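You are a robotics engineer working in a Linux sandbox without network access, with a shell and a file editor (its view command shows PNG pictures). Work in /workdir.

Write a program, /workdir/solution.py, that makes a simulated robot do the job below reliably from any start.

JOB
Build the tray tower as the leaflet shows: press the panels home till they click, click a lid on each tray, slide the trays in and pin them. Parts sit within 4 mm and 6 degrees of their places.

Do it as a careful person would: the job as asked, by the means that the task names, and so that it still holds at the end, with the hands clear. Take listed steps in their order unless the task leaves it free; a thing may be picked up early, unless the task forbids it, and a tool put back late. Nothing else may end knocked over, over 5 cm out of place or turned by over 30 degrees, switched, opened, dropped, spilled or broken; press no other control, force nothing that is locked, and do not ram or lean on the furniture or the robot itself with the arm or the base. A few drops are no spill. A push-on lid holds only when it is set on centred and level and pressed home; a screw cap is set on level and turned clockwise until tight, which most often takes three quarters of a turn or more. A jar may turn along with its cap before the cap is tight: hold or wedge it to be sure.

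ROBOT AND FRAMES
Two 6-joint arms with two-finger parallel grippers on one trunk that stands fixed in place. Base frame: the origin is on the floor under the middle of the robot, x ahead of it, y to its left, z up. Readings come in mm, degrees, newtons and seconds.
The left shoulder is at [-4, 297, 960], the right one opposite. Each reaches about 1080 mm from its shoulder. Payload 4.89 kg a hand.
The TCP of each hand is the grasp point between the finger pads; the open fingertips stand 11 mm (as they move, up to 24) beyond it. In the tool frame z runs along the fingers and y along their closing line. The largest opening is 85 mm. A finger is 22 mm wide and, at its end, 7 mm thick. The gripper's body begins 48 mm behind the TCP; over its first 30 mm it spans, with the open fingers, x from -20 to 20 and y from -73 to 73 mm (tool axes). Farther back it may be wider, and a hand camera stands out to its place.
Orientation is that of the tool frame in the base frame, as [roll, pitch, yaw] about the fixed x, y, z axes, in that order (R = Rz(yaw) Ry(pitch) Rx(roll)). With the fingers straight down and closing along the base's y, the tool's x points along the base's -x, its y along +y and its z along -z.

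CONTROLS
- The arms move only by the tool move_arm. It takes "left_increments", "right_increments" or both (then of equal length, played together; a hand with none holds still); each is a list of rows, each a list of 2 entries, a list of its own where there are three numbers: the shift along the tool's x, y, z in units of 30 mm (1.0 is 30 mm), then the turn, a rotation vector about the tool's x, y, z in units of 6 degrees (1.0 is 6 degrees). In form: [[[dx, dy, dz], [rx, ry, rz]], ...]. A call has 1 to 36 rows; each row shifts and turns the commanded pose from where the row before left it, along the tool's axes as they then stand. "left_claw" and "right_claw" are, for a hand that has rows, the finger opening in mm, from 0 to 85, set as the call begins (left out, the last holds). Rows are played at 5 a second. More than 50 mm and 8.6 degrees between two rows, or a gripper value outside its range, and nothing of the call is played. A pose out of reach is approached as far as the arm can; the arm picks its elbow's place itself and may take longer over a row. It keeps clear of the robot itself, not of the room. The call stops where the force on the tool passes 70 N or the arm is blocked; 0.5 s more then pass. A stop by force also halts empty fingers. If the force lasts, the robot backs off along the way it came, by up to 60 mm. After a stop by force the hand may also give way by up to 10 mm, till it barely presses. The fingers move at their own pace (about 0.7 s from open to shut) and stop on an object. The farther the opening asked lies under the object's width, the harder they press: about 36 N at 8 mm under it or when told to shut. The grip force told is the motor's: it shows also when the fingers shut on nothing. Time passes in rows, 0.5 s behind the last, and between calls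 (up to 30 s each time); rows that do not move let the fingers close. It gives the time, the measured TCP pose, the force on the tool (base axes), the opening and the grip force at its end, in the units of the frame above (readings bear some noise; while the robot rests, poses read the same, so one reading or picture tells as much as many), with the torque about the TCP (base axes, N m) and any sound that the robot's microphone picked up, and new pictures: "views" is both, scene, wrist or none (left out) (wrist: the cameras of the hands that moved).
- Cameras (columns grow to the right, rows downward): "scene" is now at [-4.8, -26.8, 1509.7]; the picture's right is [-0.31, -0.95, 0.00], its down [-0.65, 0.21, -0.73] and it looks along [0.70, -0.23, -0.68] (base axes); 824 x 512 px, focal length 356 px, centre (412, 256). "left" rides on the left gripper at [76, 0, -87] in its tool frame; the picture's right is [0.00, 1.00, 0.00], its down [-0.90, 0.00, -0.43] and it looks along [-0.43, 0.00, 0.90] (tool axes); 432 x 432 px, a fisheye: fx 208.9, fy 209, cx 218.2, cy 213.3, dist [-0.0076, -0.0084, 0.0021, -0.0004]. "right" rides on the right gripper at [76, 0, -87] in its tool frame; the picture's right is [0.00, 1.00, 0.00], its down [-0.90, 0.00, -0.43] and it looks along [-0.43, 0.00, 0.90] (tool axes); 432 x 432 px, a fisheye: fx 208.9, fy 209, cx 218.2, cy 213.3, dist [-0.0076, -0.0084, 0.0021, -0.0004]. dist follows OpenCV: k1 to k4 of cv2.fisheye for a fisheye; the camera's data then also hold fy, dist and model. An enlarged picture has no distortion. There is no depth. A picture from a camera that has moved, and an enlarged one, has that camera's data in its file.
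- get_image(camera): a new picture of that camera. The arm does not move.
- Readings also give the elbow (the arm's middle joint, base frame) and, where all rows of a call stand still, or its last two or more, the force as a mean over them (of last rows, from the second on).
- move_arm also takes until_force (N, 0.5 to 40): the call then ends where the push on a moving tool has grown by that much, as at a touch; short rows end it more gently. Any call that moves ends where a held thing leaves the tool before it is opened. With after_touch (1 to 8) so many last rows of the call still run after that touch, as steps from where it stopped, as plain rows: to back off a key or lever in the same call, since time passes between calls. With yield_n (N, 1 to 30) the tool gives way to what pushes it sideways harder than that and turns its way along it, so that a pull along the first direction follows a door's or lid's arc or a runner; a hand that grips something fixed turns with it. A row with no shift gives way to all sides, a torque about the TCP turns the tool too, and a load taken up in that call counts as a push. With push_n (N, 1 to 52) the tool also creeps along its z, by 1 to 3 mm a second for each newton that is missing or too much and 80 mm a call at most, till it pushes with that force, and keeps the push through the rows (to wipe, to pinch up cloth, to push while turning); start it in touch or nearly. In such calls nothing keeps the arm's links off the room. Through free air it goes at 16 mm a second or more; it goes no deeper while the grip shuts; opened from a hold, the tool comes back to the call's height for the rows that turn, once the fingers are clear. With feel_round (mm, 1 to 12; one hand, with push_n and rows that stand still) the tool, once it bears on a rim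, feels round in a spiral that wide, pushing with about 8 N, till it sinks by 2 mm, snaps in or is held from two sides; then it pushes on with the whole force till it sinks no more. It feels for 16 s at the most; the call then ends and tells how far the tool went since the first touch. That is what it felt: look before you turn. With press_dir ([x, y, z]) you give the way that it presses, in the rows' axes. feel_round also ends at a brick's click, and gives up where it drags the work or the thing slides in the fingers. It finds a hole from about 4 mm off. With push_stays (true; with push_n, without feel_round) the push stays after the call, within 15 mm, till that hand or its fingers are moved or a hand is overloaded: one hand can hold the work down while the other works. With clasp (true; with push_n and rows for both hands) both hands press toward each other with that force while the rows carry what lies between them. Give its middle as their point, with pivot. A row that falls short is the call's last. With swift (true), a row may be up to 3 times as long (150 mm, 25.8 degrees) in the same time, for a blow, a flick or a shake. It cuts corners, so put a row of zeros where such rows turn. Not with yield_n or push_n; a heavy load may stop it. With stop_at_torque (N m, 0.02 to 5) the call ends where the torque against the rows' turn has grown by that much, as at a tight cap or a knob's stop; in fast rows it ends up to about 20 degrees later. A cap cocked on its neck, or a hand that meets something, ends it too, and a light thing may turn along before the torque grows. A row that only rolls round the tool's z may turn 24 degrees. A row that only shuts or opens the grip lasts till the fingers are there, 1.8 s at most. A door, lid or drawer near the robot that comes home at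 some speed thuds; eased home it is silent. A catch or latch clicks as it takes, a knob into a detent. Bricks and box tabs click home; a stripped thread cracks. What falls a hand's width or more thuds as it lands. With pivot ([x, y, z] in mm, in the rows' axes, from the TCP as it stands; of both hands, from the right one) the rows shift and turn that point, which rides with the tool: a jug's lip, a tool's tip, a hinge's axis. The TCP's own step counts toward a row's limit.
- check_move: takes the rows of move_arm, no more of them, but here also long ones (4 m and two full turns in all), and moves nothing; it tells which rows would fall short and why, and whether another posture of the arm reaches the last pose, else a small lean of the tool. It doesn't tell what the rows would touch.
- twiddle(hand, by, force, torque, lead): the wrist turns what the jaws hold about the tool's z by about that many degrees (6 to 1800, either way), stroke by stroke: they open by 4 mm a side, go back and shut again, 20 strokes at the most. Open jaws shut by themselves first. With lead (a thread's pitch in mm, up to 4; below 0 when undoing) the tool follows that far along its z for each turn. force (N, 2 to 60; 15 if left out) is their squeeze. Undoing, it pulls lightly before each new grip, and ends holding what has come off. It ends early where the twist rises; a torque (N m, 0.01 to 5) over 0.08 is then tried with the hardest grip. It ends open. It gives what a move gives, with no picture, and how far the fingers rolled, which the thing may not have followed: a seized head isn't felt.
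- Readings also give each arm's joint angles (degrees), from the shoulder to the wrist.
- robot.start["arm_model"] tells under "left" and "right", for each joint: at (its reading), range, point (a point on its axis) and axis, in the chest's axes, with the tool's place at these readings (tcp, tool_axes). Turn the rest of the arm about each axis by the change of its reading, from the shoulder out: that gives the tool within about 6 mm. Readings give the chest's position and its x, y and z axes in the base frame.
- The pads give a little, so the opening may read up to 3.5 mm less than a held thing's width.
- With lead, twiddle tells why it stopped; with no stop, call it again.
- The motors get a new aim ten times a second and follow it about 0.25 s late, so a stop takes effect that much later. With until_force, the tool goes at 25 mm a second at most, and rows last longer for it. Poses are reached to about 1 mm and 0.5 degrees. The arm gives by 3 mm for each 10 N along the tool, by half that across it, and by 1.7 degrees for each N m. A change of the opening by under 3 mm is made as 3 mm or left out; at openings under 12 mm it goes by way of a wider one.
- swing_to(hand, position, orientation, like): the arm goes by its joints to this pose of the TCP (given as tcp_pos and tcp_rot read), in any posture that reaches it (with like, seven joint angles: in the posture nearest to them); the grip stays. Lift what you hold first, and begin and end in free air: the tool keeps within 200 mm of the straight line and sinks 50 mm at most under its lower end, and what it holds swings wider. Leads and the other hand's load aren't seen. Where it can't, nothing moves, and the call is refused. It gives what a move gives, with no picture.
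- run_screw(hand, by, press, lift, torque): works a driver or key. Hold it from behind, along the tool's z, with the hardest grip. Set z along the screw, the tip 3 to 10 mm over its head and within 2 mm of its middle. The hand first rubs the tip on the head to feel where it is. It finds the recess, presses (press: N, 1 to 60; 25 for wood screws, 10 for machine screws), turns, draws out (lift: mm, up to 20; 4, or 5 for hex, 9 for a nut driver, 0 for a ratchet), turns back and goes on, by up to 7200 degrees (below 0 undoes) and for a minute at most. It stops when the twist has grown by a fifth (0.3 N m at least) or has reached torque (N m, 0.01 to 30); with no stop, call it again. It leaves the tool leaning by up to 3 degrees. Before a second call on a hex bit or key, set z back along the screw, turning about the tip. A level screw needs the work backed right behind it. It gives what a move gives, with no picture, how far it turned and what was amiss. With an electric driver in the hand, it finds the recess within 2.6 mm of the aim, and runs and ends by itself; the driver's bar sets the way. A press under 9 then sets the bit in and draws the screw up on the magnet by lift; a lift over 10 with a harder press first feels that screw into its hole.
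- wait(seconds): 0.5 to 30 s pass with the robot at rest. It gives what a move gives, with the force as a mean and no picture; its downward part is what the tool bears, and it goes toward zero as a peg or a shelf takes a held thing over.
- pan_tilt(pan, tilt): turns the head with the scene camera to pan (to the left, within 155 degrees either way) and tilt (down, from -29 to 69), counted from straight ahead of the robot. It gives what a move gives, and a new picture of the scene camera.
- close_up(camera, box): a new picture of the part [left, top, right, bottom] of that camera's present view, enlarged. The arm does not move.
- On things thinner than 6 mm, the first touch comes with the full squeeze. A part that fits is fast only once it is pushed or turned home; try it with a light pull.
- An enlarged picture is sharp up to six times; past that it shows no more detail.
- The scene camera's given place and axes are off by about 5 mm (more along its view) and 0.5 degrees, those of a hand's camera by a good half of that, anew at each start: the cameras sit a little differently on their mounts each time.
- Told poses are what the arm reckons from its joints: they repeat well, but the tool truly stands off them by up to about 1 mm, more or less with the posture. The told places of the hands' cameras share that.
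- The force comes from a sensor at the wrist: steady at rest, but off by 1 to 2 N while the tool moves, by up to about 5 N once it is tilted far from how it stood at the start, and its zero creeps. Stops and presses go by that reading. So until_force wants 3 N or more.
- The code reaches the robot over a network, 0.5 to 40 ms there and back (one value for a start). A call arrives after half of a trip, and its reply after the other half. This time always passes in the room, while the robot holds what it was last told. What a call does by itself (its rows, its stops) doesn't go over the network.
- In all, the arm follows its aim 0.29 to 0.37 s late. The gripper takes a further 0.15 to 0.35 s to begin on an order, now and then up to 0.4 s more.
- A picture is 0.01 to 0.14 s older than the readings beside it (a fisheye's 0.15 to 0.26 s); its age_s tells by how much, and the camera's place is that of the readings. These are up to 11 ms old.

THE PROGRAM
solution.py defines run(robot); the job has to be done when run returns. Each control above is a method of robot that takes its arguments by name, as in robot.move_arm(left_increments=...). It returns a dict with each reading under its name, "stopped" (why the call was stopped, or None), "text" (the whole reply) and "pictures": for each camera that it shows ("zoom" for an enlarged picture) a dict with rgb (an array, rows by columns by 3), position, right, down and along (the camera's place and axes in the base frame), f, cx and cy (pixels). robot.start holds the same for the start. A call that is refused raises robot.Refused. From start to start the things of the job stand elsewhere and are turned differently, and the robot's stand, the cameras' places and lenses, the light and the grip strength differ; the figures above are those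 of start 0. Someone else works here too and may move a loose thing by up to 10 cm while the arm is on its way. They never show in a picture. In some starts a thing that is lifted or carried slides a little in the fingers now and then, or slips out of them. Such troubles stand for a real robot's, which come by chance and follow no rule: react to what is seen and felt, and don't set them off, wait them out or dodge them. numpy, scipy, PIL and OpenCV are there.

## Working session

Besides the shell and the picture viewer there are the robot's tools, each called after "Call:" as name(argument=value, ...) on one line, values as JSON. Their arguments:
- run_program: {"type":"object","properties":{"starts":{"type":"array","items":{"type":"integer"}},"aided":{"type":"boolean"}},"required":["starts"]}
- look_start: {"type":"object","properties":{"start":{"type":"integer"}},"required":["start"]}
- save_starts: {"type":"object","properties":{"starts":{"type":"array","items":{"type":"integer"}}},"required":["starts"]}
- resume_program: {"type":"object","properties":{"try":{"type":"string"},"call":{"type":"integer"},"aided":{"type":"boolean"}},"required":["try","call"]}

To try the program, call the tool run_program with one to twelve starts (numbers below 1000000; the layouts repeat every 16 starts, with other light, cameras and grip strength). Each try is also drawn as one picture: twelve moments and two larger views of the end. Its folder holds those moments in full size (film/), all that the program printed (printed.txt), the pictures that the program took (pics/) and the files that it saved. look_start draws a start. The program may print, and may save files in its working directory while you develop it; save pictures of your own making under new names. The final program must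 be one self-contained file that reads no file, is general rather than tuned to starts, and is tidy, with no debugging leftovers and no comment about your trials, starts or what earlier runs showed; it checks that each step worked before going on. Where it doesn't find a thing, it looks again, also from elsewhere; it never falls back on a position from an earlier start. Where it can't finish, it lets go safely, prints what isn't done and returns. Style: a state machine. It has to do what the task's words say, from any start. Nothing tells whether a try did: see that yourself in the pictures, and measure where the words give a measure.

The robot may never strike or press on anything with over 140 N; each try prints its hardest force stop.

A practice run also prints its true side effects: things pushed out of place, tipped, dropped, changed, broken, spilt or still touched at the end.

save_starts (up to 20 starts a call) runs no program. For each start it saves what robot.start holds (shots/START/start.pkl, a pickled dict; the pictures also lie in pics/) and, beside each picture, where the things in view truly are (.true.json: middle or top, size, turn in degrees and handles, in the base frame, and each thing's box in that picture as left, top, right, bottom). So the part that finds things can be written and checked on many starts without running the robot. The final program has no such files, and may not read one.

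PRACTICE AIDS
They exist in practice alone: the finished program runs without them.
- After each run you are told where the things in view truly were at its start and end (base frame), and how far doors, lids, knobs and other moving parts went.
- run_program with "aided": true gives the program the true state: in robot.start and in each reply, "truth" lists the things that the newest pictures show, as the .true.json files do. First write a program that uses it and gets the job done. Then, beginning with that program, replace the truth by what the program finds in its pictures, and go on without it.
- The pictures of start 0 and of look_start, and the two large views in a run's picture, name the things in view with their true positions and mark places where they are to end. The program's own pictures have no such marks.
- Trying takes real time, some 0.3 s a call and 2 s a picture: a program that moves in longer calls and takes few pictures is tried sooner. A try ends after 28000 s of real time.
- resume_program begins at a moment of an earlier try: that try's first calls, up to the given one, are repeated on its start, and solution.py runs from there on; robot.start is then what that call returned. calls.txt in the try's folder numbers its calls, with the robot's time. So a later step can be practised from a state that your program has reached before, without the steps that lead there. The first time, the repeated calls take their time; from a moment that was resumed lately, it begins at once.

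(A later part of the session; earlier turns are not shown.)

```bash
cd /workdir && cat src/c_vision.py src/d_arm.py
```

```text
# ---------------------------------------------------------------- pictures and edge fitting

class Picture:
    """One picture with its camera, and the boxes and balls of the robot that block its view."""

    def __init__(self, data, correction=EYE, boxes=(), balls=None):
        self.rgb = np.asarray(data["rgb"], np.float32)
        axes = np.array([data["right"], data["down"], data["along"]], float).T
        self.told = pose(Rotation.from_matrix(axes).as_matrix(), data["position"])
        self.frame = self.told @ correction
        self.focal = np.array([data["f"], data.get("fy", data["f"])])
        self.middle = np.array([data["cx"], data["cy"]]) - 0.5
        self.bend = data["dist"] if data.get("model") == "fisheye" else None
        self.boxes = list(boxes)
        self.balls = np.zeros((0, 4)) if balls is None else balls

    @property
    def eye(self):
        return self.frame[:3, 3]

    def project(self, points):
        local = (np.asarray(points, float) - self.eye) @ self.frame[:3, :3]
        if self.bend is None:
            return self.middle + self.focal * local[..., :2] / np.maximum(local[..., 2:], 1e-3)
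        off = np.maximum(np.hypot(local[..., 0], local[..., 1]), 1e-9)
        angle = np.arctan2(off, local[..., 2])
        angle = angle * (1 + sum(k * angle ** (2 * i + 2) for i, k in enumerate(self.bend)))
        return self.middle + self.focal * local[..., :2] * (angle / off)[..., None]

    def inside(self, pixels, border=2):
        size = np.array(self.rgb.shape[1::-1])
        within = np.all((pixels >= border) & (pixels <= size - 1 - border), axis=-1)
        if self.bend is not None:
            within &= np.linalg.norm(pixels - self.middle, axis=-1) < 1.1 * self.focal[0]
        return within

    def hidden(self, points, boxes=()):
        covered = np.zeros(points.shape[:-1], bool)
        for box in itertools.chain(self.boxes, boxes):
            covered |= box.crossed(points, self.eye)
        ways = unit(points - self.eye)
        for ball in self.balls:
            to_ball = ball[:3] - self.eye
            along = ways @ to_ball
            covered |= (along > 0) & (to_ball @ to_ball - along ** 2 < ball[3] ** 2)
        return covered

    def sample(self, pixels):
        pixels = np.clip(pixels, -10, 5000).astype(np.float32)
        return cv2.remap(self.rgb, pixels[..., 0], pixels[..., 1], cv2.INTER_LINEAR, borderMode=cv2.BORDER_REPLICATE)

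    def scale(self, point):
        """Pixels per mm at a point."""
        across = unit(np.cross(point - self.eye, self.frame[:3, 1]))
        return np.linalg.norm(self.project(point + across) - self.project(point))


class Trace:
    """How strong an edge the picture shows across each visible edge point of a placed shape."""

    def __init__(self, shape, place, picture, blockers, reach, frame):
        points = apply(place, shape.points)
        to_eye = unit(picture.eye - points)
        face_a, face_b = shape.face_a @ place[:3, :3].T, shape.face_b @ place[:3, :3].T
        sees_a, sees_b = dot(face_a, to_eye) > 0, dot(face_b, to_eye) > 0
        pixels = picture.project(points)
        keep = np.where(shape.outline_only, sees_a ^ sees_b, sees_a | sees_b) & picture.inside(pixels, 4)
        across = unit(np.cross(shape.tangents @ place[:3, :3].T, to_eye))
        across *= np.sign(dot(across, face_a + face_b))[:, None]
        own = [box.placed(place) for box in shape.boxes]
        beside = points + 0.8 * across
        for box in own:
            keep &= ~box.crossed(points + 0.05 * across + 2 * to_eye, picture.eye)
            keep &= ~(shape.outline_only & box.crossed(beside - 300 * to_eye, beside + 300 * to_eye))
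        keep[keep] = ~picture.hidden(points[keep], blockers)
        self.index = np.flatnonzero(keep)
        self.reach = reach
        self.count = len(self.index)
        if not self.count:
            return
        points, pixels = points[keep], pixels[keep]
        along = unit(picture.project(points + shape.tangents[keep] @ place[:3, :3].T) - pixels)
        normal = along[:, ::-1] * (1, -1)
        inward = -np.sign(dot(picture.project(points + across[keep]) - pixels, normal))
        flat_mark = np.abs(dot(face_a, face_b))[keep] > 0.9
        inward[flat_mark] = -np.sign(dot(picture.project(points + 100 * (face_a + face_b)[keep]) - pixels, normal))[flat_mark]
        normal *= inward[:, None]
        self.pixels, self.normal = pixels, normal
        self.slopes = np.stack([dot(picture.project(apply(frame @ from_twist(0.01 * step) @ inv(frame), points))
                                    - pixels, normal) / 0.01 for step in np.eye(6)], axis=1)
        steps = np.arange(-reach - 2, reach + 3)
        line = pixels[:, None] + steps[None, :, None] * normal[:, None]
        colours = sum(picture.sample(line + side * along[:, None]) for side in (-1.5, -0.5, 0.5, 1.5)) / 4
        self.change = colours[:, 2:] - colours[:, :-2]
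        logs = np.log(colours + 10)
        log_change = logs[:, 2:] - logs[:, :-2]
        tinted = dot(log_change, shape.tints[keep][:, None])
        self.outline = (sees_a ^ sees_b)[keep]
        self.strength = np.where(self.outline[:, None], np.maximum(tinted, 0), np.abs(log_change.mean(axis=-1)))

    def votes(self, twists, slack):
        """The mean edge strength that each of the small moves would meet."""
        strength = np.minimum(self.strength / 0.35, 1).astype(np.float32)
        strength = cv2.GaussianBlur(cv2.dilate(strength, np.ones((1, 2 * slack + 1))), (0, 1), 0.5 * slack + 0.5)
        rows = np.arange(self.count)[::max(1, self.count // 150)]
        offsets = np.rint(twists @ self.slopes[rows].T).astype(int) + self.reach + 1
        return strength[rows, np.clip(offsets, 0, strength.shape[1] - 1)].mean(axis=1)

    def offsets(self):
        """For each point, the pixels to its edge and how clear that edge is."""
        inner = self.strength[:, 1:-1]
        peaks = (inner >= self.strength[:, :-2]) & (inner >= self.strength[:, 2:])
        steps = np.arange(-self.reach, self.reach + 1)
        best = np.argmax(inner * peaks / (1 + (steps / (0.7 * self.reach)) ** 2), axis=1)
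        rows = np.arange(self.count)
        clear = inner[rows, best] * peaks[rows, best]
        near = self.change[rows[:, None], best[:, None] + np.arange(3)]
        before, middle, after = dot(near, unit(near[:, 1])[:, None]).T
        fine = np.clip(0.5 * (after - before) / np.maximum(2 * middle - before - after, 1e-3), -1, 1)
        return steps[best] + fine, np.clip((clear - 0.04) / 0.1, 0, 1)


class Fit:
    """Moves a shape, or several joined ones, until its edges lie on those in the pictures.

    The moves are shifts along and turns about the axes of frame. play gives for each of the six how far
    it may be off; those with search set are tried over their whole play first.
    """

    def __init__(self, members, place, pictures, play, blockers=(), frame=None, search=True):
        self.members = members if isinstance(members, list) else [(members, EYE)]
        self.place = place
        self.pictures = pictures
        self.blockers = list(blockers)
        self.play = np.maximum(np.array(play, float), 1e-4)
        self.mount = inv(place) @ (place if frame is None else frame)
        self.quality, self.count, self.error = 0.0, 0, np.inf
        self.spread = np.full(6, np.inf)
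        if search:
            self.search()
        self.refine()

    def traces(self, reach):
        found = []
        for picture in self.pictures:
            for shape, offset in self.members:
                others = [box.placed(self.place @ there, 0.2) for other, there in self.members
                          if there is not offset for box in other.boxes]
                found.append(Trace(shape, self.place @ offset, picture, self.blockers + others, reach,
                                   self.place @ self.mount))
        return [trace for trace in found if trace.count]

    def move(self, twist):
        self.place = self.place @ self.mount @ from_twist(twist) @ inv(self.mount)

    def search(self):
        traces = self.traces(1)
        if not traces:
            return
        sweep = np.percentile(np.abs(np.vstack([trace.slopes for trace in traces])), 90, axis=0) * self.play
        wide = np.argsort(-sweep)[:3]
        step = max(1.5, sweep[wide].max() / 10)
        ticks = [np.linspace(-1, 1, 2 * int(sweep[i] / step) + 1) * self.play[i]
                 if i in wide and sweep[i] > step else [0.0] for i in range(6)]
        twists = np.stack(np.meshgrid(*ticks), axis=-1).reshape(-1, 6)
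        traces = self.traces(int(min(120, 1.5 * sweep[wide].max() + 4)))
        votes = sum(trace.count * trace.votes(twists, int(step / 2)) for trace in traces)
        votes *= 1 - 0.03 * np.sum((twists / self.play) ** 2, axis=1)
        self.move(twists[np.argmax(votes)])

    def refine(self):
        start = self.place
        for reach in (5, 3, 2, 2):
            traces = self.traces(reach)
            self.count = sum(trace.count for trace in traces)
            if self.count < 8:
                return
            offsets, clear = np.hstack([trace.offsets() for trace in traces])
            slopes = np.vstack([trace.slopes for trace in traces])
            moved = to_twist(inv(start @ self.mount) @ self.place @ self.mount)
            twist = np.zeros(6)
            for width in (1.0, 0.5, 0.3, 0.25, 0.25):
                weights = clear / (1 + ((offsets - slopes @ twist) / (width * reach)) ** 2) ** 2
                normal = slopes.T @ (slopes * weights[:, None]) + np.diag(self.play ** -2)
                twist = np.linalg.solve(normal, slopes.T @ (weights * offsets) - moved / self.play ** 2)
            self.move(twist)
        misses = offsets - slopes @ twist
        good = (np.abs(misses) < 1.2) & (clear > 0.5)
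        outline = np.hstack([trace.outline for trace in traces])
        self.quality = good[outline].mean() if outline.any() else 0.0
        self.error = np.sqrt(np.mean(misses[good] ** 2)) if good.any() else np.inf
        self.spread = np.sqrt(np.diag(np.linalg.inv(normal)))


# ---------------------------------------------------------------- the shape of the robot

HANDS = ("left", "right")
CAMERA = shift(76.4, 0, -86.4) @ turn("y", -25.5) @ turn("z", 90)
OPEN = 85.0


def fingertip(gap):
    """How far the fingertips stand beyond the TCP at this opening."""
    return 11 + 0.95 * (np.sqrt(57.15 ** 2 - (gap / 2 - 5) ** 2) - 43.1)


def gripper_boxes(gap):
    """The gripper in the tool frame; the first two boxes are the finger pads."""
    tip, half = fingertip(gap), gap / 2
    pads, rest = [], []
    for side in (1, -1):
        pads.append(Box((-11, 11), (side * half, side * (half + 7.5)), (tip - 38, tip)))
        rest.append(Box((-8, 8), (side * (half + 7), side * (half + 14)), (tip - 41, tip - 6)))
        rest.append(Box((-14, 14), (side * (half + 2), side * (half + 33)), (tip - 56, tip - 40)))
        for near, far in (((half + 8, tip - 47), (13, -80)), ((half + 26, tip - 50), (half / 3 + 50, tip - 101))):
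            dy, dz = side * (far[0] - near[0]), far[1] - near[1]
            link = shift(0, side * near[0], near[1]) @ turn("x", np.degrees(np.arctan2(dz, dy)))
            rest.append(Box((-19, 19), (-5, np.hypot(dy, dz) + 5), (-7, 7), link))
    rest += [Box((-15, 15), (-27, 27), (-70, -48)), Box((-18, 18), (-41, 41), (-100, -66)),
             Box((-37, 37), (-26, 26), (-150, -99)), Box((-26, 26), (-37, 37), (-150, -99)),
             Box((-56, -32), (-17, 17), (-127, -83))]
    camera = Box((-14, 14), (-13, 13), (-29, -1), CAMERA)
    return pads + rest + [camera]


def ball_chain(start, end, radius, count):
    share = np.linspace(0, 1, count)[:, None]
    centres = start[..., None, :] * (1 - share) + end[..., None, :] * share
    return np.concatenate([centres, np.full(centres.shape[:-1] + (1,), float(radius))], axis=-1)


class Arm:
    """Closed-form kinematics of one arm in its elbow-up posture. The left arm is worked out in a mirror."""

    def __init__(self, model, chest):
        points, axes = np.array(model["point"]), np.array(model["axis"])
        self.mirror = np.array([1, -np.sign(points[0, 1]), 1])
        self.foot = (points[0] + chest) * self.mirror
        across = axes[1]
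        level = points - np.outer(points @ across, across)
        self.upper = np.linalg.norm(level[3] - level[1])
        self.fore = np.linalg.norm(level[4] - level[3])
        self.offsets = np.abs((points[[1, 4, 5]] - points[0]) @ across)
        self.wrist = abs((points[6] - points[5]) @ axes[5])
        self.hand = abs((np.array(model["tcp"]) - points[5]) @ axes[6])
        self.limits = np.array(model["range"])[[0, 1, 3, 4, 5, 6]]

    def solve(self, tools):
        """For tool poses: the joint angles, the reach to spare, and balls (x, y, z, radius) that fill the links."""
        x_axis, z_axis, tcp = (tools[..., :3, i] * self.mirror for i in (0, 2, 3))
        centre = tcp - self.hand * z_axis
        span = centre - self.foot
        flat_span = np.maximum(np.hypot(span[..., 0], span[..., 1]), self.offsets[2] + 1)
        pan = np.arctan2(span[..., 1], span[..., 0]) - np.arcsin(self.offsets[2] / flat_span)
        ahead = np.stack([np.cos(pan), np.sin(pan), 0 * pan], axis=-1)
        inward = np.cross(UP, ahead)
        link = unit(np.cross(z_axis, inward))
        wrist = centre - self.wrist * link - self.offsets[2] * inward
        out, up = dot(wrist - self.foot, ahead), (wrist - self.foot)[..., 2]
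        length = np.hypot(out, up)
        bend = np.arccos(np.clip((length ** 2 - self.upper ** 2 - self.fore ** 2) / (2 * self.upper * self.fore), -1, 1))
        lift = np.arctan2(out, up) - np.arctan2(self.fore * np.sin(bend), self.upper + self.fore * np.cos(bend))
        pitch = lift + bend + np.arctan2(link[..., 2], dot(link, ahead))
        swing = np.arccos(np.clip(dot(z_axis, inward), -1, 1))
        roll = np.arctan2(dot(np.cross(-link, x_axis), z_axis), dot(-link, x_axis))
        joints = np.degrees(np.stack([pan, lift, bend, pitch, swing, roll], axis=-1))
        elbow = self.foot + self.upper * (np.sin(lift)[..., None] * ahead + np.cos(lift)[..., None] * UP)
        shoulder_in, fore_in, wrist_in = (offset * inward for offset in self.offsets)
        balls = np.concatenate([
            ball_chain(self.foot + shoulder_in, elbow + shoulder_in, 58, 8),
            ball_chain(elbow + 25 * inward, elbow + 145 * inward, 62, 3),
            ball_chain(elbow + fore_in, wrist + fore_in, 43, 10),
            ball_chain(wrist - 13 * inward, wrist + wrist_in, 45, 5),
            ball_chain(wrist + wrist_in - 15 * link, centre, 44, 4),
            ball_chain(centre - 20 * z_axis, centre + 80 * z_axis, 43, 5)], axis=-2)
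        balls[..., :3] *= self.mirror
        return joints, self.upper + self.fore - length, balls
```

```bash
cd /workdir && cat src/e_survey.py src/f_motion.py
```

```text
# ---------------------------------------------------------------- finding things

TABLE_HEIGHT = 740.0
TABLE_SIZE = (790.0, 820.0)   # front to back, wall to left edge


class Plan:
    """A picture redrawn as a level plane seen from above: rows run along the frame's x, columns along its y."""

    def __init__(self, picture, frame, xs, ys, step, blockers=()):
        self.frame, self.step = frame @ shift(xs[0], ys[0]), step
        grid = np.stack(np.meshgrid(np.arange(0, xs[1] - xs[0], step), np.arange(0, ys[1] - ys[0], step), [0.0],
                                    indexing="ij"), axis=-1)[:, :, 0]
        points = apply(self.frame, grid)
        pixels = picture.project(points)
        self.logs = np.log(picture.sample(pixels) + 10)
        hidden = picture.hidden(points[::3, ::3], blockers).repeat(3, 0).repeat(3, 1)[:len(grid), :grid.shape[1]]
        self.seen = picture.inside(pixels) & ~hidden

    def place(self, row, column, yaw):
        return self.frame @ flat(row * self.step, column * self.step, 0, yaw)


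def find_table(pictures, facing):
    """The table's frame: origin at its front corner by the wall, x to the back, y to the left."""
    step = 5.0
    depth, width = (int(size / step) for size in TABLE_SIZE)
    plans = [Plan(picture, flat(0, 0, TABLE_HEIGHT, facing), (-400, 1900), (-1150, 1150), step) for picture in pictures]
    middle = (plans[0].seen.shape[1] / 2, plans[0].seen.shape[0] / 2)

    def attempt(yaw):
        warp = cv2.getRotationMatrix2D(middle, -yaw, 1)
        sides = []
        for axis, length in ((0, width), (1, depth)):
            clear = 0
            for plan in plans:
                logs = cv2.warpAffine(plan.logs, warp, plan.seen.shape[::-1])
                seen = cv2.warpAffine(plan.seen.astype(np.float32), warp, plan.seen.shape[::-1]) > 0.99
                change = np.roll(logs, -1, axis) - np.roll(logs, 1, axis)
                change = np.clip(change, -0.25, 0.25) * (np.roll(seen, -1, axis) & np.roll(seen, 1, axis))[..., None]
                mean = cv2.blur(change, (length, 1) if axis == 0 else (1, length), anchor=(0, 0), borderType=cv2.BORDER_CONSTANT)
                clear = clear + np.stack([mean.mean(axis=-1), 2 * (mean[..., 2] - mean[..., 0])])
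            sides.append(np.sqrt(np.abs(clear)) * np.sign(clear))
        across, along = sides
        score = (across[0, :-depth, :-width] + np.abs(across[0, depth:, :-width]) / 2
                 - along[0, :-depth, :-width] + along[1, :-depth, width:])
        row, column = np.unravel_index(np.argmax(score), score.shape)
        x, y = cv2.invertAffineTransform(warp) @ (column, row, 1)
        return score[row, column], yaw, plans[0].place(y, x, yaw)

    _, rough, _ = max((attempt(yaw) for yaw in np.arange(-44, 45, 2.0)), key=lambda found: found[0])
    score, _, frame = max((attempt(rough + yaw) for yaw in np.arange(-1, 1.1, 0.5)), key=lambda found: found[0])
    return frame, score


# ---------------------------------------------------------------- what is where, and moving among it

class Setback(Exception):
    """A step did not go as planned."""


class Thing:
    """A part. It stands by itself, or rides on its parent: another part or a hand."""

    def __init__(self, name, shape):
        self.name, self.shape = name, shape
        self.parent, self.offset, self.children = None, None, []

    @property
    def place(self):
        return self.offset if self.parent is None else self.parent.place @ self.offset

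    def put(self, offset, parent=None):
        if isinstance(self.parent, Thing):
            self.parent.children.remove(self)
        self.parent, self.offset = parent, None if offset is None else squared(offset)
        if isinstance(parent, Thing):
            parent.children.append(self)

    def family(self):
        return [self] + [thing for child in self.children for thing in child.family()]

    def members(self):
        """The shapes of this part and of all that rides on it, with their poses in its frame."""
        return [(self.shape, EYE)] + [(shape, child.offset @ offset)
                                      for child in self.children for shape, offset in child.members()]

    def wire(self):
        return np.vstack([apply(offset, shape.wire) for shape, offset in self.members()])

    def boxes(self, grow=0.0):
        return [box.placed(self.place, grow) for box in self.shape.boxes]


class Room:
    """The table with the wall at its right edge, and the things whose places are known."""

    def __init__(self):
        self.table = None
        self.things = []
        self.keep_out = []

    def boxes(self, without=(), grow=0.0):
        return [box for thing in self.things if thing.offset is not None and thing not in without
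                for box in thing.boxes(grow)]

    def margins(self, hand, tools, gap, load=None, ignore=(), beside=()):
        """For each tool pose, the room to spare before the arm, the hand or its load meets a limit.

        load is a thing with its pose in the tool frame. Things in ignore count for nothing; those in beside
        may be touched by the finger pads and by the load.
        """
        tools = np.asarray(tools)
        joints, spare, balls = hand.arm.solve(tools)
        low, high = hand.arm.limits.T
        margin = np.minimum(3 * np.minimum(joints - low - 4, high - joints - 4).min(axis=1), spare - 7)
        margin = np.minimum(margin, 3 * (62 - np.abs(joints[:, 4] - 90)))
        centres, radii = balls[..., :3], balls[..., 3]
        on_table = apply(inv(self.table), centres)
        margin = np.minimum(margin, (on_table[..., 1] - radii - 4).min(axis=1))
        margin = np.minimum(margin, (on_table[..., 2] - radii - 12).min(axis=1))
        margin = np.minimum(margin, (np.hypot(centres[..., 0], centres[..., 1]) - radii - 130).min(axis=1))
        if margin.min() < -25:
            return margin

        points, slack = gripper_points(gap)
        pads = slack < 2
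        carried = np.zeros(len(points), bool)
        if load:
            wire = apply(load[1], load[0].wire())
            points, slack = np.vstack([points, wire]), np.r_[slack, np.full(len(wire), 1.5)]
            carried, pads = np.r_[carried, np.ones(len(wire), bool)], np.r_[pads, np.ones(len(wire), bool)]
            ignore = list(ignore) + load[0].family()
        points = points @ tools[:, :3, :3].transpose(0, 2, 1) + tools[:, None, :3, 3]
        on_table = apply(inv(self.table), points)
        margin = np.minimum(margin, (on_table[..., 1] - 2 * slack).min(axis=1))
        margin = np.minimum(margin, np.where(pads, 10 * on_table[..., 2] + 20, on_table[..., 2] - slack).min(axis=1))

        other = hand.other.balls()
        gaps = np.linalg.norm(centres[:, :, None] - other[:, :3], axis=-1) - radii[..., None] - other[:, 3]
        margin = np.minimum(margin, gaps.min(axis=(1, 2)) - 30)
        coarse = points[:, ::7]
        for obstacle, allowance in ((other[None], 30), (balls[:, :24], 12)):
            gaps = np.linalg.norm(coarse[:, :, None] - obstacle[:, None, :, :3], axis=-1) - obstacle[:, None, :, 3]
            margin = np.minimum(margin, gaps.min(axis=(1, 2)) - allowance)

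        lows, highs = points.min(axis=1), points.max(axis=1)
        solids = [(box, False) for box in self.keep_out + self.boxes(list(ignore) + list(beside))]
        solids += [(box, True) for thing in beside if thing not in ignore for box in thing.boxes()]
        for box, touchable in solids:
            extent = np.abs(box.frame[:3, :3]) @ box.half + 35
            if box.frame[2, 3] + extent[2] > (centres[..., 2] - radii).min():
                margin = np.minimum(margin, (box.distance(centres) - radii - 12).min(axis=1))
            near = np.all((lows < box.frame[:3, 3] + extent) & (highs > box.frame[:3, 3] - extent), axis=1)
            if near.any():
                which = ~pads if touchable else slice(None)
                margin[near] = np.minimum(margin[near], (box.distance(points[near][:, which]) - slack[which]).min(axis=1))
        return margin

    def margin(self, *args, **options):
        return self.margins(*args, **options).min()

    def route(self, hand, goal, gap):
        """Tool poses from where the hand is to the goal, clear of everything; None if there is no way."""
        start, load = hand.aim, hand.carrying()
        ends = self.margins(hand, [start, goal], gap, load)
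        if ends[1] < -1:
            return None

        def attempt(stops):
            path = [start]
            for stop in stops:
                leg = glide(hand.arm, path[-1], stop)
                if leg is None:
                    return None
                path += leg
            places = np.array(path)[:, :3, 3]
            needed = np.minimum(10, np.minimum(ends[0] - 1 + 0.1 * np.linalg.norm(places - start[:3, 3], axis=1),
                                               ends[1] - 1 + 0.1 * np.linalg.norm(places - goal[:3, 3], axis=1)))
            return path[1:] if np.all(self.margins(hand, path, gap, load) >= needed) else None

        def raised(tool, height, back=0.0):
            toward = unit((hand.arm.foot * hand.arm.mirror - tool[:3, 3]) * (1, 1, 0))
            return shift(*(back * toward + (0, 0, max(height - tool[2, 3], 0)))) @ tool

        def ways():
            yield [goal]
            top = max(start[2, 3], goal[2, 3])
            for back, rise in itertools.product((0, 50), (0, 25, 50, 80, 120, 170, 230)):
                yield [raised(start, top + rise, back), raised(goal, top + rise, back), goal]
            chance = np.random.default_rng(0)
            for _ in range(120):
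                height = top + chance.uniform(0, 220)
                middle = (start[:3, 3] + goal[:3, 3]) / 2 + chance.uniform(-160, 160, 3)
                via = shift(middle[0], middle[1], height) @ pointing(chance.uniform(-180, 180), chance.uniform(-15, 15))
                yield [raised(start, chance.uniform(start[2, 3], height), chance.choice((0, 40))), via,
                       raised(goal, chance.uniform(goal[2, 3], height), chance.choice((0, 40))), goal]

        return next(filter(None, map(attempt, ways())), None)


GRIPPER_POINTS = {}


def gripper_points(gap):
    """Points on the gripper, and the distance that each is to keep from things."""
    key = int(round(gap))
    if key not in GRIPPER_POINTS:
        wires = [box.wire(8 if i < 2 else 16) for i, box in enumerate(gripper_boxes(key))]
        slack = [np.full(len(wire), 1.5 if i < 2 else 4.0) for i, wire in enumerate(wires)]
        GRIPPER_POINTS[key] = np.vstack(wires), np.hstack(slack)
    return GRIPPER_POINTS[key]


def line(start, goal, step):
    """Evenly spaced poses on the straight way, without the start."""
    spin = Rotation.from_matrix(start[:3, :3].T @ goal[:3, :3]).as_rotvec(degrees=True)
    way = goal[:3, 3] - start[:3, 3]
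    count = int(max(1, np.ceil(max(np.linalg.norm(way) / step, np.linalg.norm(spin) / min(step, 7)))))
    return [shift(*(way * share)) @ start @ from_twist(np.r_[0, 0, 0, spin * share])
            for share in np.arange(1, count + 1) / count]


def glide(arm, start, goal):
    """Poses on the straight way that ease in and out, rolling the way round that the wrist allows."""
    axis = np.cross(start[:3, 2], goal[:3, 2])
    swing = unit(axis) * np.degrees(np.arctan2(np.linalg.norm(axis), start[:3, 2] @ goal[:3, 2]))
    roll = heading(inv(from_twist(np.r_[0, 0, 0, swing]) @ start) @ goal)
    way = goal[:3, 3] - start[:3, 3]
    if max(np.linalg.norm(way), abs(roll), np.linalg.norm(swing)) < 0.01:
        return []
    for total in (roll, roll - np.copysign(360, roll)):
        count = 1 + int(1.4 * max(np.linalg.norm(way) / 44, np.hypot(total, np.linalg.norm(swing)) / 8)) + 1
        time = np.arange(1, count + 1) / count
        path = [pose(from_twist(np.r_[0, 0, 0, swing * share])[:3, :3] @ start[:3, :3], start[:3, 3] + way * share)
                @ turn("z", total * share) for share in time - 0.45 * np.sin(2 * np.pi * time) / (2 * np.pi)]
        if np.abs(np.diff(arm.solve(np.array([start] + path))[0][:, 5])).max() < 90:
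            return path
    return None


class Hand:
    """One arm with its gripper and camera."""

    def __init__(self, name, link, room):
        self.name, self.link, self.room = name, link, room
        start = link.robot.start
        self.arm = Arm(start["arm_model"][name], np.array(start["chest position"]))
        self.lens = Picture(start["pictures"][name])
        self.correction = EYE
        self.calibrated = False
        self.aim = self.place
        self.other = None
        self.load = None

    @property
    def place(self):
        reading = self.link.reading
        return pose(Rotation.from_euler("xyz", reading[self.name + "_tcp_rot"], degrees=True).as_matrix(),
                    reading[self.name + "_tcp_pos"])

    @property
    def gap(self):
        return float(np.clip(self.link.reading[self.name + "_finger_gap"], 0, OPEN))

    @property
    def force(self):
        return np.array(self.link.reading[self.name + "_ft_force"])

    def carrying(self):
        return self.load and (self.load, self.load.offset)

    def balls(self):
        body = [np.r_[apply(self.place, centre), radius] for centre, radius in
                (((0, 0, -10), 62), ((0, 0, -70), 78), ((80, 0, -100), 30))]
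        return np.vstack([self.arm.solve(self.place)[2], body])

    def play(self, path, gap=None, still=1, free=True, **options):
        """Runs through the poses. Returns why the robot stopped, or None. free: the tool touches nothing."""
        path = list(path)
        path += [path[-1] if path else self.aim] * still
        if gap is not None:
            options[self.name + "_claw"] = float(np.clip(gap, 0, OPEN))
        stopped = None
        while path and not stopped:
            rows = []
            for tool in path[:36]:
                twist = to_twist(inv(self.aim) @ tool)
                rows.append([(twist[:3] / 30).tolist(), (twist[3:] / 6).tolist()])
                self.aim = tool
            path = path[36:]
            stopped = self.link.call("move_arm", **{self.name + "_increments": rows}, **options)["stopped"]
        distance, angle = difference(self.aim, self.place)
        if stopped or "push_n" in options or (free and (distance > 3 or angle > 1.2)):
            self.aim = self.place
        elif free:
            self.aim = self.aim @ from_twist(0.25 * to_twist(inv(self.aim) @ self.place))
        return stopped

    def travel(self, goal, gap=None):
        """Goes to the goal round everything that is known."""
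        for _ in range(2):
            path = self.room.route(self, goal, self.gap if gap is None else max(gap, self.gap))
            if path is None:
                raise Setback(f"the {self.name} hand finds no clear way")
            stopped = self.play(path, gap)
            if stopped:
                raise Setback(f"the {self.name} hand was stopped on its way: {stopped}")
            distance, angle = difference(goal, self.place)
            if distance < 3 and angle < 1.5:
                return
        raise Setback(f"the {self.name} hand does not get to its goal")

    def view(self, tool=None):
        """A picture without content that stands for this hand's camera at a tool pose."""
        tool = self.place if tool is None else tool
        view = copy.copy(self.lens)
        view.frame = tool @ CAMERA @ self.correction
        view.boxes = [box.placed(tool, 1.5) for box in gripper_boxes(self.gap)[:-1]]
        return view

    def picture(self, points=None):
        """The whole picture of this hand's camera, or an enlarged one of the points."""
        view = self.view()
        return Picture(self.link.picture(self.name, view, points), self.correction, view.boxes)


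class Link:
    """The calls to the robot, with its latest readings and the clicks that it has heard."""

    def __init__(self, robot):
        self.robot = robot
        self.reading = dict(robot.start)
        self.clicks = 0

    def call(self, control, **arguments):
        try:
            reply = getattr(self.robot, control)(**arguments)
        except self.robot.Refused as refusal:
            raise Setback(f"{control} was refused: {refusal}") from refusal
        self.reading.update(reply)
        self.clicks += sum(text.count("snap") + text.count("click")
                           for text in reply["text"].splitlines() if text.startswith("heard"))
        return reply

    def picture(self, camera, view, points):
        if points is None:
            return self.call("get_image", camera=camera)["pictures"][camera]
        pixels = view.project(points)
        size = np.array(view.rgb.shape[1::-1])
        reach = size if view.bend is None else 0.85 * view.focal
        low = np.maximum(np.maximum(pixels.min(axis=0) - 5, view.middle - reach), 0)
        high = np.minimum(np.minimum(pixels.max(axis=0) + 5, view.middle + reach), size - 1)
        if np.any(high - low < 12):
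            raise Setback(f"the {camera} camera does not face what it is to look at")
        return self.call("close_up", camera=camera, box=np.r_[low, high].astype(int).tolist())["pictures"]["zoom"]
```

```bash
cd /workdir && cat dev/c1.py dev/x3.py dev/x4.py dev/e7.py dev/util.py dev/show.py dev/mont.py
```

```text
import pickle
def run(robot):
    link=Link(robot); room=Room()
    L,R=(Hand(h,link,room) for h in HANDS); L.other,R.other=R,L
    def blocked(d):
        return Picture(d,EYE,[b.placed(h.place,4) for h in (L,R) for b in gripper_boxes(h.gap)],np.vstack([h.arm.solve(h.place)[2]+(0,0,0,8) for h in (L,R)]))
    def save(n,d,**k):
        d=dict(d); d.update(k); d['hands']={h.name:(h.place,h.gap) for h in (L,R)}; pickle.dump(d,open(f'z_{n}.pkl','wb'))
    pan=robot.start['head pan, tilt'][0]
    room.table,score=find_table([blocked(robot.start['pictures']['scene'])],pan+15); T=room.table
    print('table',T[:3,3],heading(T),score)
    room.keep_out=[Box((0,790),(0,1600),(-20,190),T),Box((430,790),(250,1600),(0,290),T)]
    for h,out,off,z in ((L,400,25,1150),(R,380,8,1200)):
        foot=h.arm.foot*h.arm.mirror
        P=flat(foot[0],foot[1],z,heading(T)+off)@shift(x=out)
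        y=apply(inv(T),P[:3,3])[1]; P=T@shift(y=max(0,230-y))@inv(T)@P
        try: h.travel(shift(*P[:3,3])@pointing(heading(T)))
        except Setback as e: print(h.name,e,P[:3,3],room.margin(h,[shift(*P[:3,3])@pointing(heading(T))],85))
    r=link.call('get_image',camera='scene'); d=r['pictures']['scene']; save('scene',d,table=T,truth=r.get('truth'))
    T,score=find_table([blocked(d)],pan+15); print('table',T[:3,3],heading(T),score); room.table=T
    save('zoom',link.picture('scene',Picture(d),np.r_[Box((0,600),(0,820),(0,100),T).wire(100),Box((600,700),(300,800),(0,290),T).wire(100)]),table=T,truth=link.reading.get('truth'))
    room.keep_out=[Box((0,790),(0,1600),(-20,190),T),Box((430,790),(250,1600),(0,290),T)]
    try:
        R.travel(T@shift(170,260,300)@pointing(0,-15)); save('over',link.picture('right',None,None),table=T,T=R.place,gap=R.gap,truth=link.reading.get('truth'))
    except Setback as e: print(e)


import pickle
np.set_printoptions(precision=2,suppress=True,linewidth=200)
def down(x,y,z,yaw=0,tilt=0): return shift(x,y,z)@pointing(yaw,tilt)
class Lab:
    def __init__(s,robot):
        s.link=Link(robot); s.room=Room(); s.room.table=flat(489,-596,740,0)
        s.L,s.R=(Hand(h,s.link,s.room) for h in HANDS); s.L.other,s.R.other=s.R,s.L
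        s.t={}
        def add(n,sh,T,par=None):
            t=Thing(n,SHAPES[sh]); t.put(T,par); s.room.things.append(t); s.t[n]=t; return t
        add('base','base',flat(773,-150,740,-83)); rk=add('rack','rack',flat(785,77,740,-76))
        for n in PANELS: add(n,n,IN_RACK[n],rk)
        add('top','top',flat(633,22,740,93)@shift(y=-4.25)); b=add('block','block',flat(576,125,740,-109)); add('pin','pin',shift(z=5),b)
        for n,p in dict(green=(601,-421,-89),yellow=(574,-188,65),red=(609,-510,-91),blue=(585,-344,-84)).items(): add(n,n,flat(p[0],p[1],740,p[2])@shift(y=15))
        for i,p in enumerate([(753,-429,8),(822,-302,-106),(885,-514,180),(874,-405,108)]): add(f'lid{i}','lid',flat(p[0],p[1],740,p[2]))
        s.room.keep_out.append(Box((0,400),(-215,215),(-100,0),flat(945,-82,740,-2)@turn('y',-53)))
    def say(s,h,tag=''):
        r=s.link.reading; n=h.name
        ex=' | '.join(l for l in r['text'].split('\n') if not l.startswith(('left','right','clock','chest','head','stops so')))
        print(f"{tag} t={r['clock']:.1f} p",h.place[:3,3],'e',h.place[:3,3]-h.aim[:3,3],to_twist(h.place@inv(h.aim))[3:],'F',h.force,r[n+'_ft_torque'],'gap',r[n+'_finger_gap'],r[n+'_gripper_force'],ex)
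    def zoom(s,name,h,P):
        if h=='scene':
            d=s.link.picture('scene',Picture(s.link.robot.start['pictures']['scene']),P); p=Picture(d); d=dict(d)
        else:
            v=h.view(); d=dict(s.link.picture(h.name,v,P)); p=Picture(d,h.correction,v.boxes); d.update(T=h.place,gap=h.gap,E=h.correction)
        d['things']={n:t.place for n,t in s.t.items()}
        pickle.dump(d,open(f'z_{name}.pkl','wb')); return p
    def view(s,name,h,t,yaw,pitch,dist,off=15):
        P=apply(t.place,t.shape.centre); T=pointing(yaw,pitch+off-25.5); C=T@CAMERA
        T[:3,3]=P-(C@turn('x',off))[:3,2]*dist-C[:3,3]
        h.travel(T); return s.zoom(name,h,apply(t.place,t.shape.wire))
    def calibrate(s,h,views):
        obs=[];B=s.t['base'].place
        for i,v in enumerate(views):
            try: p=s.view(f'cal{h.name}{i}',h,s.t['base'],*v)
            except Setback as e: print(v,e); continue
            f=Fit(SHAPES['base'],B,[p],(10,10,5,1,1,5),s.room.boxes([s.t['base']],3)); obs.append((p.told,inv(p.told)@f.place@shift(z=18)))
        def res(x):
            E=from_twist(x[:6]); Bx=B@flat(x[6],x[7],x[8]+18,x[9])
            return np.r_[np.hstack([to_twist(inv(Bx)@A@E@C)/[.3,.3,.3,.15,.15,.1] for A,C in obs]),x[:6]/[3,3,3,.3,.3,.3],x[8]/1]
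        r=least_squares(res,np.zeros(10)); print('cal',h.name,r.x,np.abs(r.fun[:6*len(obs)].reshape(-1,6)*[.3,.3,.3,.15,.15,.1]).max(0))
        h.correction=from_twist(r.x[:6]); s.t['base'].put(B@flat(*r.x[6:]))
    def fit(s,t,pics,play,frame=None,tag='',alone=False):
        f=Fit([(t.shape,EYE)] if alone else t.members(),t.place,pics,play,s.room.boxes([t] if alone else t.family(),1),frame)
        fr=t.place if frame is None else frame
        print(tag,t.name,to_twist(inv(fr)@f.place@inv(t.place)@fr),f'q={f.quality:.2f} n={f.count} e={f.error:.2f}',f.spread); return f
    def press(s,h,D,zs,way=(0,0,1)):
        n=s.link.clicks
        for z in zs:
            h.play(line(h.aim,shift(*(z*np.array(way)))@D,2),still=2,free=False); s.say(h,f'z{z}')
            if s.link.clicks>n or np.linalg.norm(h.force)>45: break
def gr(t,local,yaw,lean,gap):
    return shift(*apply(t.place,local))@pointing(heading(t.place)+yaw,lean)@shift(z=-fingertip(gap))
def tryview(s,h,n,t,*a):
    try: return s.view(n,h,t,*a)
    except Setback as e: print(n,a,e)
def take(s,h,t,G,gap,lift=25):
    for k in range(2):
        h.travel(shift(z=35)@G(),gap=gap); p=s.zoom(t.name+'_hover',h,apply(t.place,t.wire())); f=s.fit(t,[p],(3,3,.1,.1,.1,2),tag='hover')
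        if f.quality>.4 or t.name=='pin' or t.name in PANELS: break
        tr=[x for x in s.link.call('get_image',camera='scene')['truth'] if t.name in x['name']][0]; print('MOVED',tr)
        t.put(flat(*tr['centre'][:2],740,tr['yaw'])@shift(y={'top':-4.25}.get(t.name,15)))
    if t.name!='pin': t.put(f.place)
    g=G(); h.play(line(h.aim,g,10)); h.play([],gap=0); s.say(h,'grip '+t.name); t.put(inv(h.place)@t.place,h); h.load=t
    h.play(line(h.aim,shift(z=lift)@g,5),still=3); s.say(h,'lift')
def run(robot):
    s=Lab(robot); h=s.R; base=s.t['base']
    s.L.travel(down(420,590,1150))
    s.calibrate(h,[(10,10,240),(10,40,240),(70,30,240),(-45,30,240)])
    def rebase(tag):
        p=s.zoom(tag,h,np.r_[apply(base.place,base.wire())]); f=s.fit(base,[p],(3,3,.3,.1,.1,1),tag=tag,alone=True); base.put(f.place)
    def both(t,target,tag):
        p=s.zoom(tag,h,np.r_[apply(target.place,target.wire()),apply(t.place,t.wire())])
        f=s.fit(t,[p],(3,1,.5,.5,3,.5),h.place,'held')
        if f.quality>.7: t.put(inv(h.place)@f.place,h)
        target.put(s.fit(target,[p],(3,3,.3,.1,.1,1),tag=tag).place)
    for n,yaw,lean in (('back',90,10),('purple',90,10),('teal',90,20)):
        t=s.t[n]
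        take(s,h,t,lambda: gr(t,(0,0,PANEL_HEIGHT-20),yaw,lean,6),30)
        D=base.place@IN_TOWER[n]@inv(t.offset)
        h.travel(base.place@shift(y=-14*(n!='back'),z=20)@inv(base.place)@D)
        h.play(line(h.aim,shift(z=15)@D,4)); s.press(h,D,(2,-8,-11,-14,-17))
        h.play([D],free=False); h.play([],gap=25); h.load=None; t.put(IN_TOWER[n],base); h.play(line(h.aim,shift(z=50)@D,20)); rebase(n+'_in')
    t=s.t['top']
    take(s,h,t,lambda:gr(t,(0,0,TOP_PLATE+3),90,0,14),35)
    dest=lambda:base.place@IN_TOWER['top']@inv(t.offset)
    h.travel(shift(z=20)@dest()); both(t,base,'top_over'); D=dest()
    s.press(h,D,(10,7,5,3,1,-2,-5,-8,-11,-14,-17,-20,-23,-26))
    for z in (0,2,4,6,9,12): h.play([shift(z=z)@D],still=3,free=False); s.say(h,f'rest{z}')
    p=s.zoom('top_lifted',h,apply(base.place,base.wire())); s.fit(base,[p],(3,3,10,1,1,1),tag='lifted')
    for z in (6,0): h.play([shift(z=z)@D],still=3,free=False); s.say(h,f'rest{z}')
    h.play([],gap=35); h.load=None; t.put(IN_TOWER['top'],base); h.play(line(h.aim,shift(z=50)@D,20))
    tryview(s,h,'shut',s.t['purple'],7,55,280); rebase('shut1')
    for lid,n,ly in (('lid1','green',90),('lid0','blue',-90)):
        t=s.t[lid]; tray=s.t[n]
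        take(s,h,t,lambda:gr(t,(0,0,LID_PLATE+1.5),ly,0,12),30)
        F=EYE if ly==90 else turn('z',180)
        dest=lambda:tray.place@shift(z=14-LID_LIP)@F@inv(t.offset)
        h.travel(shift(z=12)@dest()); both(t,tray,n+'_lidover'); D=dest()
        s.press(h,D,(6,2,0,-2,-5,-8,-11,-14,-17,-20,-23))
        for z in (0,): h.play([shift(z=z)@D],still=3,free=False); s.say(h,f'rest{z}')
        h.play([],gap=30); h.load=None; t.put(shift(z=14-LID_LIP),tray); h.play(line(h.aim,shift(z=40)@D,20))
        take(s,h,tray,lambda:gr(tray,(0,-59,7.5),90,30,26),40)
        slot=IN_TOWER['green' if n=='green' else 'yellow']; dest=lambda:base.place@slot@inv(tray.offset); Y=base.place[:3,1]
        h.travel(shift(*(-105*Y+(0,0,2)))@dest()); both(tray,base,n+'_front'); D=dest()
        for y in (-92,-85,-75,-60,-40,-20,-10,-5,-2,0,2,4,6):
            h.play(line(h.aim,shift(*(y*Y+(0,0,1)))@D,4),still=2,free=False); s.say(h,f'y{y}')
            if np.linalg.norm(h.force)>7: break
        h.play([D],still=2,free=False); s.say(h,'home'); h.play([],gap=36); h.load=None; tray.put(slot,base); h.play(line(h.aim,shift(*(-60*Y))@D,20)); rebase(n+'_in')
    t=s.t['pin']; ps=[tryview(s,h,f'pin{i}',t,*v) for i,v in enumerate([(45,60,220),(90,45,220),(10,45,220)])]
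    b=s.t['block']; b.put(s.fit(b,[p for p in ps if p],(5,5,.1,.1,.1,2),alone=True).place)
    take(s,h,t,lambda:shift(*apply(t.place,(0,0,140-14)))@pointing(7,0)@shift(z=-fingertip(18)),35,55)
    s.zoom('pin_held',h,apply(t.place,t.wire()))
    D=shift(*apply(base.place,(0,PIN_Y,5)))@pose(t.place[:3,:3])@inv(t.offset)
    h.travel(shift(z=70)@D); s.zoom('pin_over',h,np.r_[apply(base.place,base.wire()),apply(t.place,t.wire())])
    s.press(h,D,(64,60,55,45,32,28,24,18,14,10,6,3,0,-2,-4,-6))
    h.play([D],free=False); h.play([],gap=35); h.load=None; t.put(shift(0,PIN_Y,5),base); h.play(line(h.aim,shift(z=50)@D,20))
    for i,v in enumerate([(7,65,280),(50,60,280)]): tryview(s,h,f'end{i}',s.t['purple'],*v)
import sys,time,pickle,json,glob; sys.path.insert(0,'/workdir/dev')
from S import *; import S
from xlib import tcp, down
from rect import loadp, rect; from mont import mont; from show import overlay
from PIL import Image, ImageDraw
np.set_printoptions(precision=2,suppress=True,linewidth=170)
def start(s): return pickle.load(open(f'/workdir/shots/{s}/start.pkl','rb'))
def truth(s):
    T={}
    for c in ['scene','left','right']:
        for t in json.load(open(f'/workdir/shots/{s}/pics/000_{c}.true.json'))['things']: T[(t['name'],tuple(t['centre']))]=t
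    return list(T.values())
import numpy as np, cv2
from PIL import Image
def overlay(S,fit,pic=None,zoom=2,gamma=.7,crop=None):
    pic=pic or fit.pictures[0]
    im=(255*(pic.rgb/255)**gamma).astype('uint8'); im=cv2.resize(im,None,fx=zoom,fy=zoom,interpolation=cv2.INTER_CUBIC)
    keep=fit.pictures; fit.pictures=[pic]; allp=[]
    for t in fit.traces(2):
        o,c=t.offsets()
        for p,n,a,b,ol in zip(t.pixels,t.normal,o,c,t.outline):
            col=((0,255,0) if ol else (0,200,255)) if abs(a)<1.2 and b>.5 else (255,0,0)
            q=(p+.5)*zoom-.5; allp.append(q)
            cv2.circle(im,(int(q[0]*16),int(q[1]*16)),14,col,-1,cv2.LINE_AA,4)
    fit.pictures=keep
    if crop and allp:
        c=(np.min(allp,0)+np.max(allp,0))/2; x,y=[int(max(0,v-crop/2)) for v in c]; im=im[y:y+crop,x:x+crop]
    return Image.fromarray(np.ascontiguousarray(im))
import sys,pickle,numpy as np
from PIL import Image, ImageDraw
def load(f):
    if f.endswith('.pkl'): return Image.fromarray(pickle.load(open(f,'rb'))['rgb'])
    return Image.open(f).convert('RGB')
def mont(files,out,cols=3,scale=1.0,gamma=1.0):
    ims=[load(f) if isinstance(f,str) else f for f in files]
    ims=[i.resize((int(i.width*scale),int(i.height*scale)),Image.LANCZOS) for i in ims]
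    w=max(i.width for i in ims);h=max(i.height for i in ims)
    W=Image.new('RGB',(w*min(cols,len(ims)),h*((len(ims)+cols-1)//cols)))
    for k,i in enumerate(ims):
        if gamma!=1: i=Image.fromarray((255*(np.array(i)/255.)**gamma).astype('uint8'))
        W.paste(i,((k%cols)*w,(k//cols)*h))
        if isinstance(files[k],str): ImageDraw.Draw(W).text(((k%cols)*w+3,(k//cols)*h+3),files[k].split('/')[-1],fill=(255,255,0))
    W.save(out)
if __name__=='__main__':
    mont(sys.argv[4:],'m0.png',int(sys.argv[1]),float(sys.argv[2]),float(sys.argv[3]))
```

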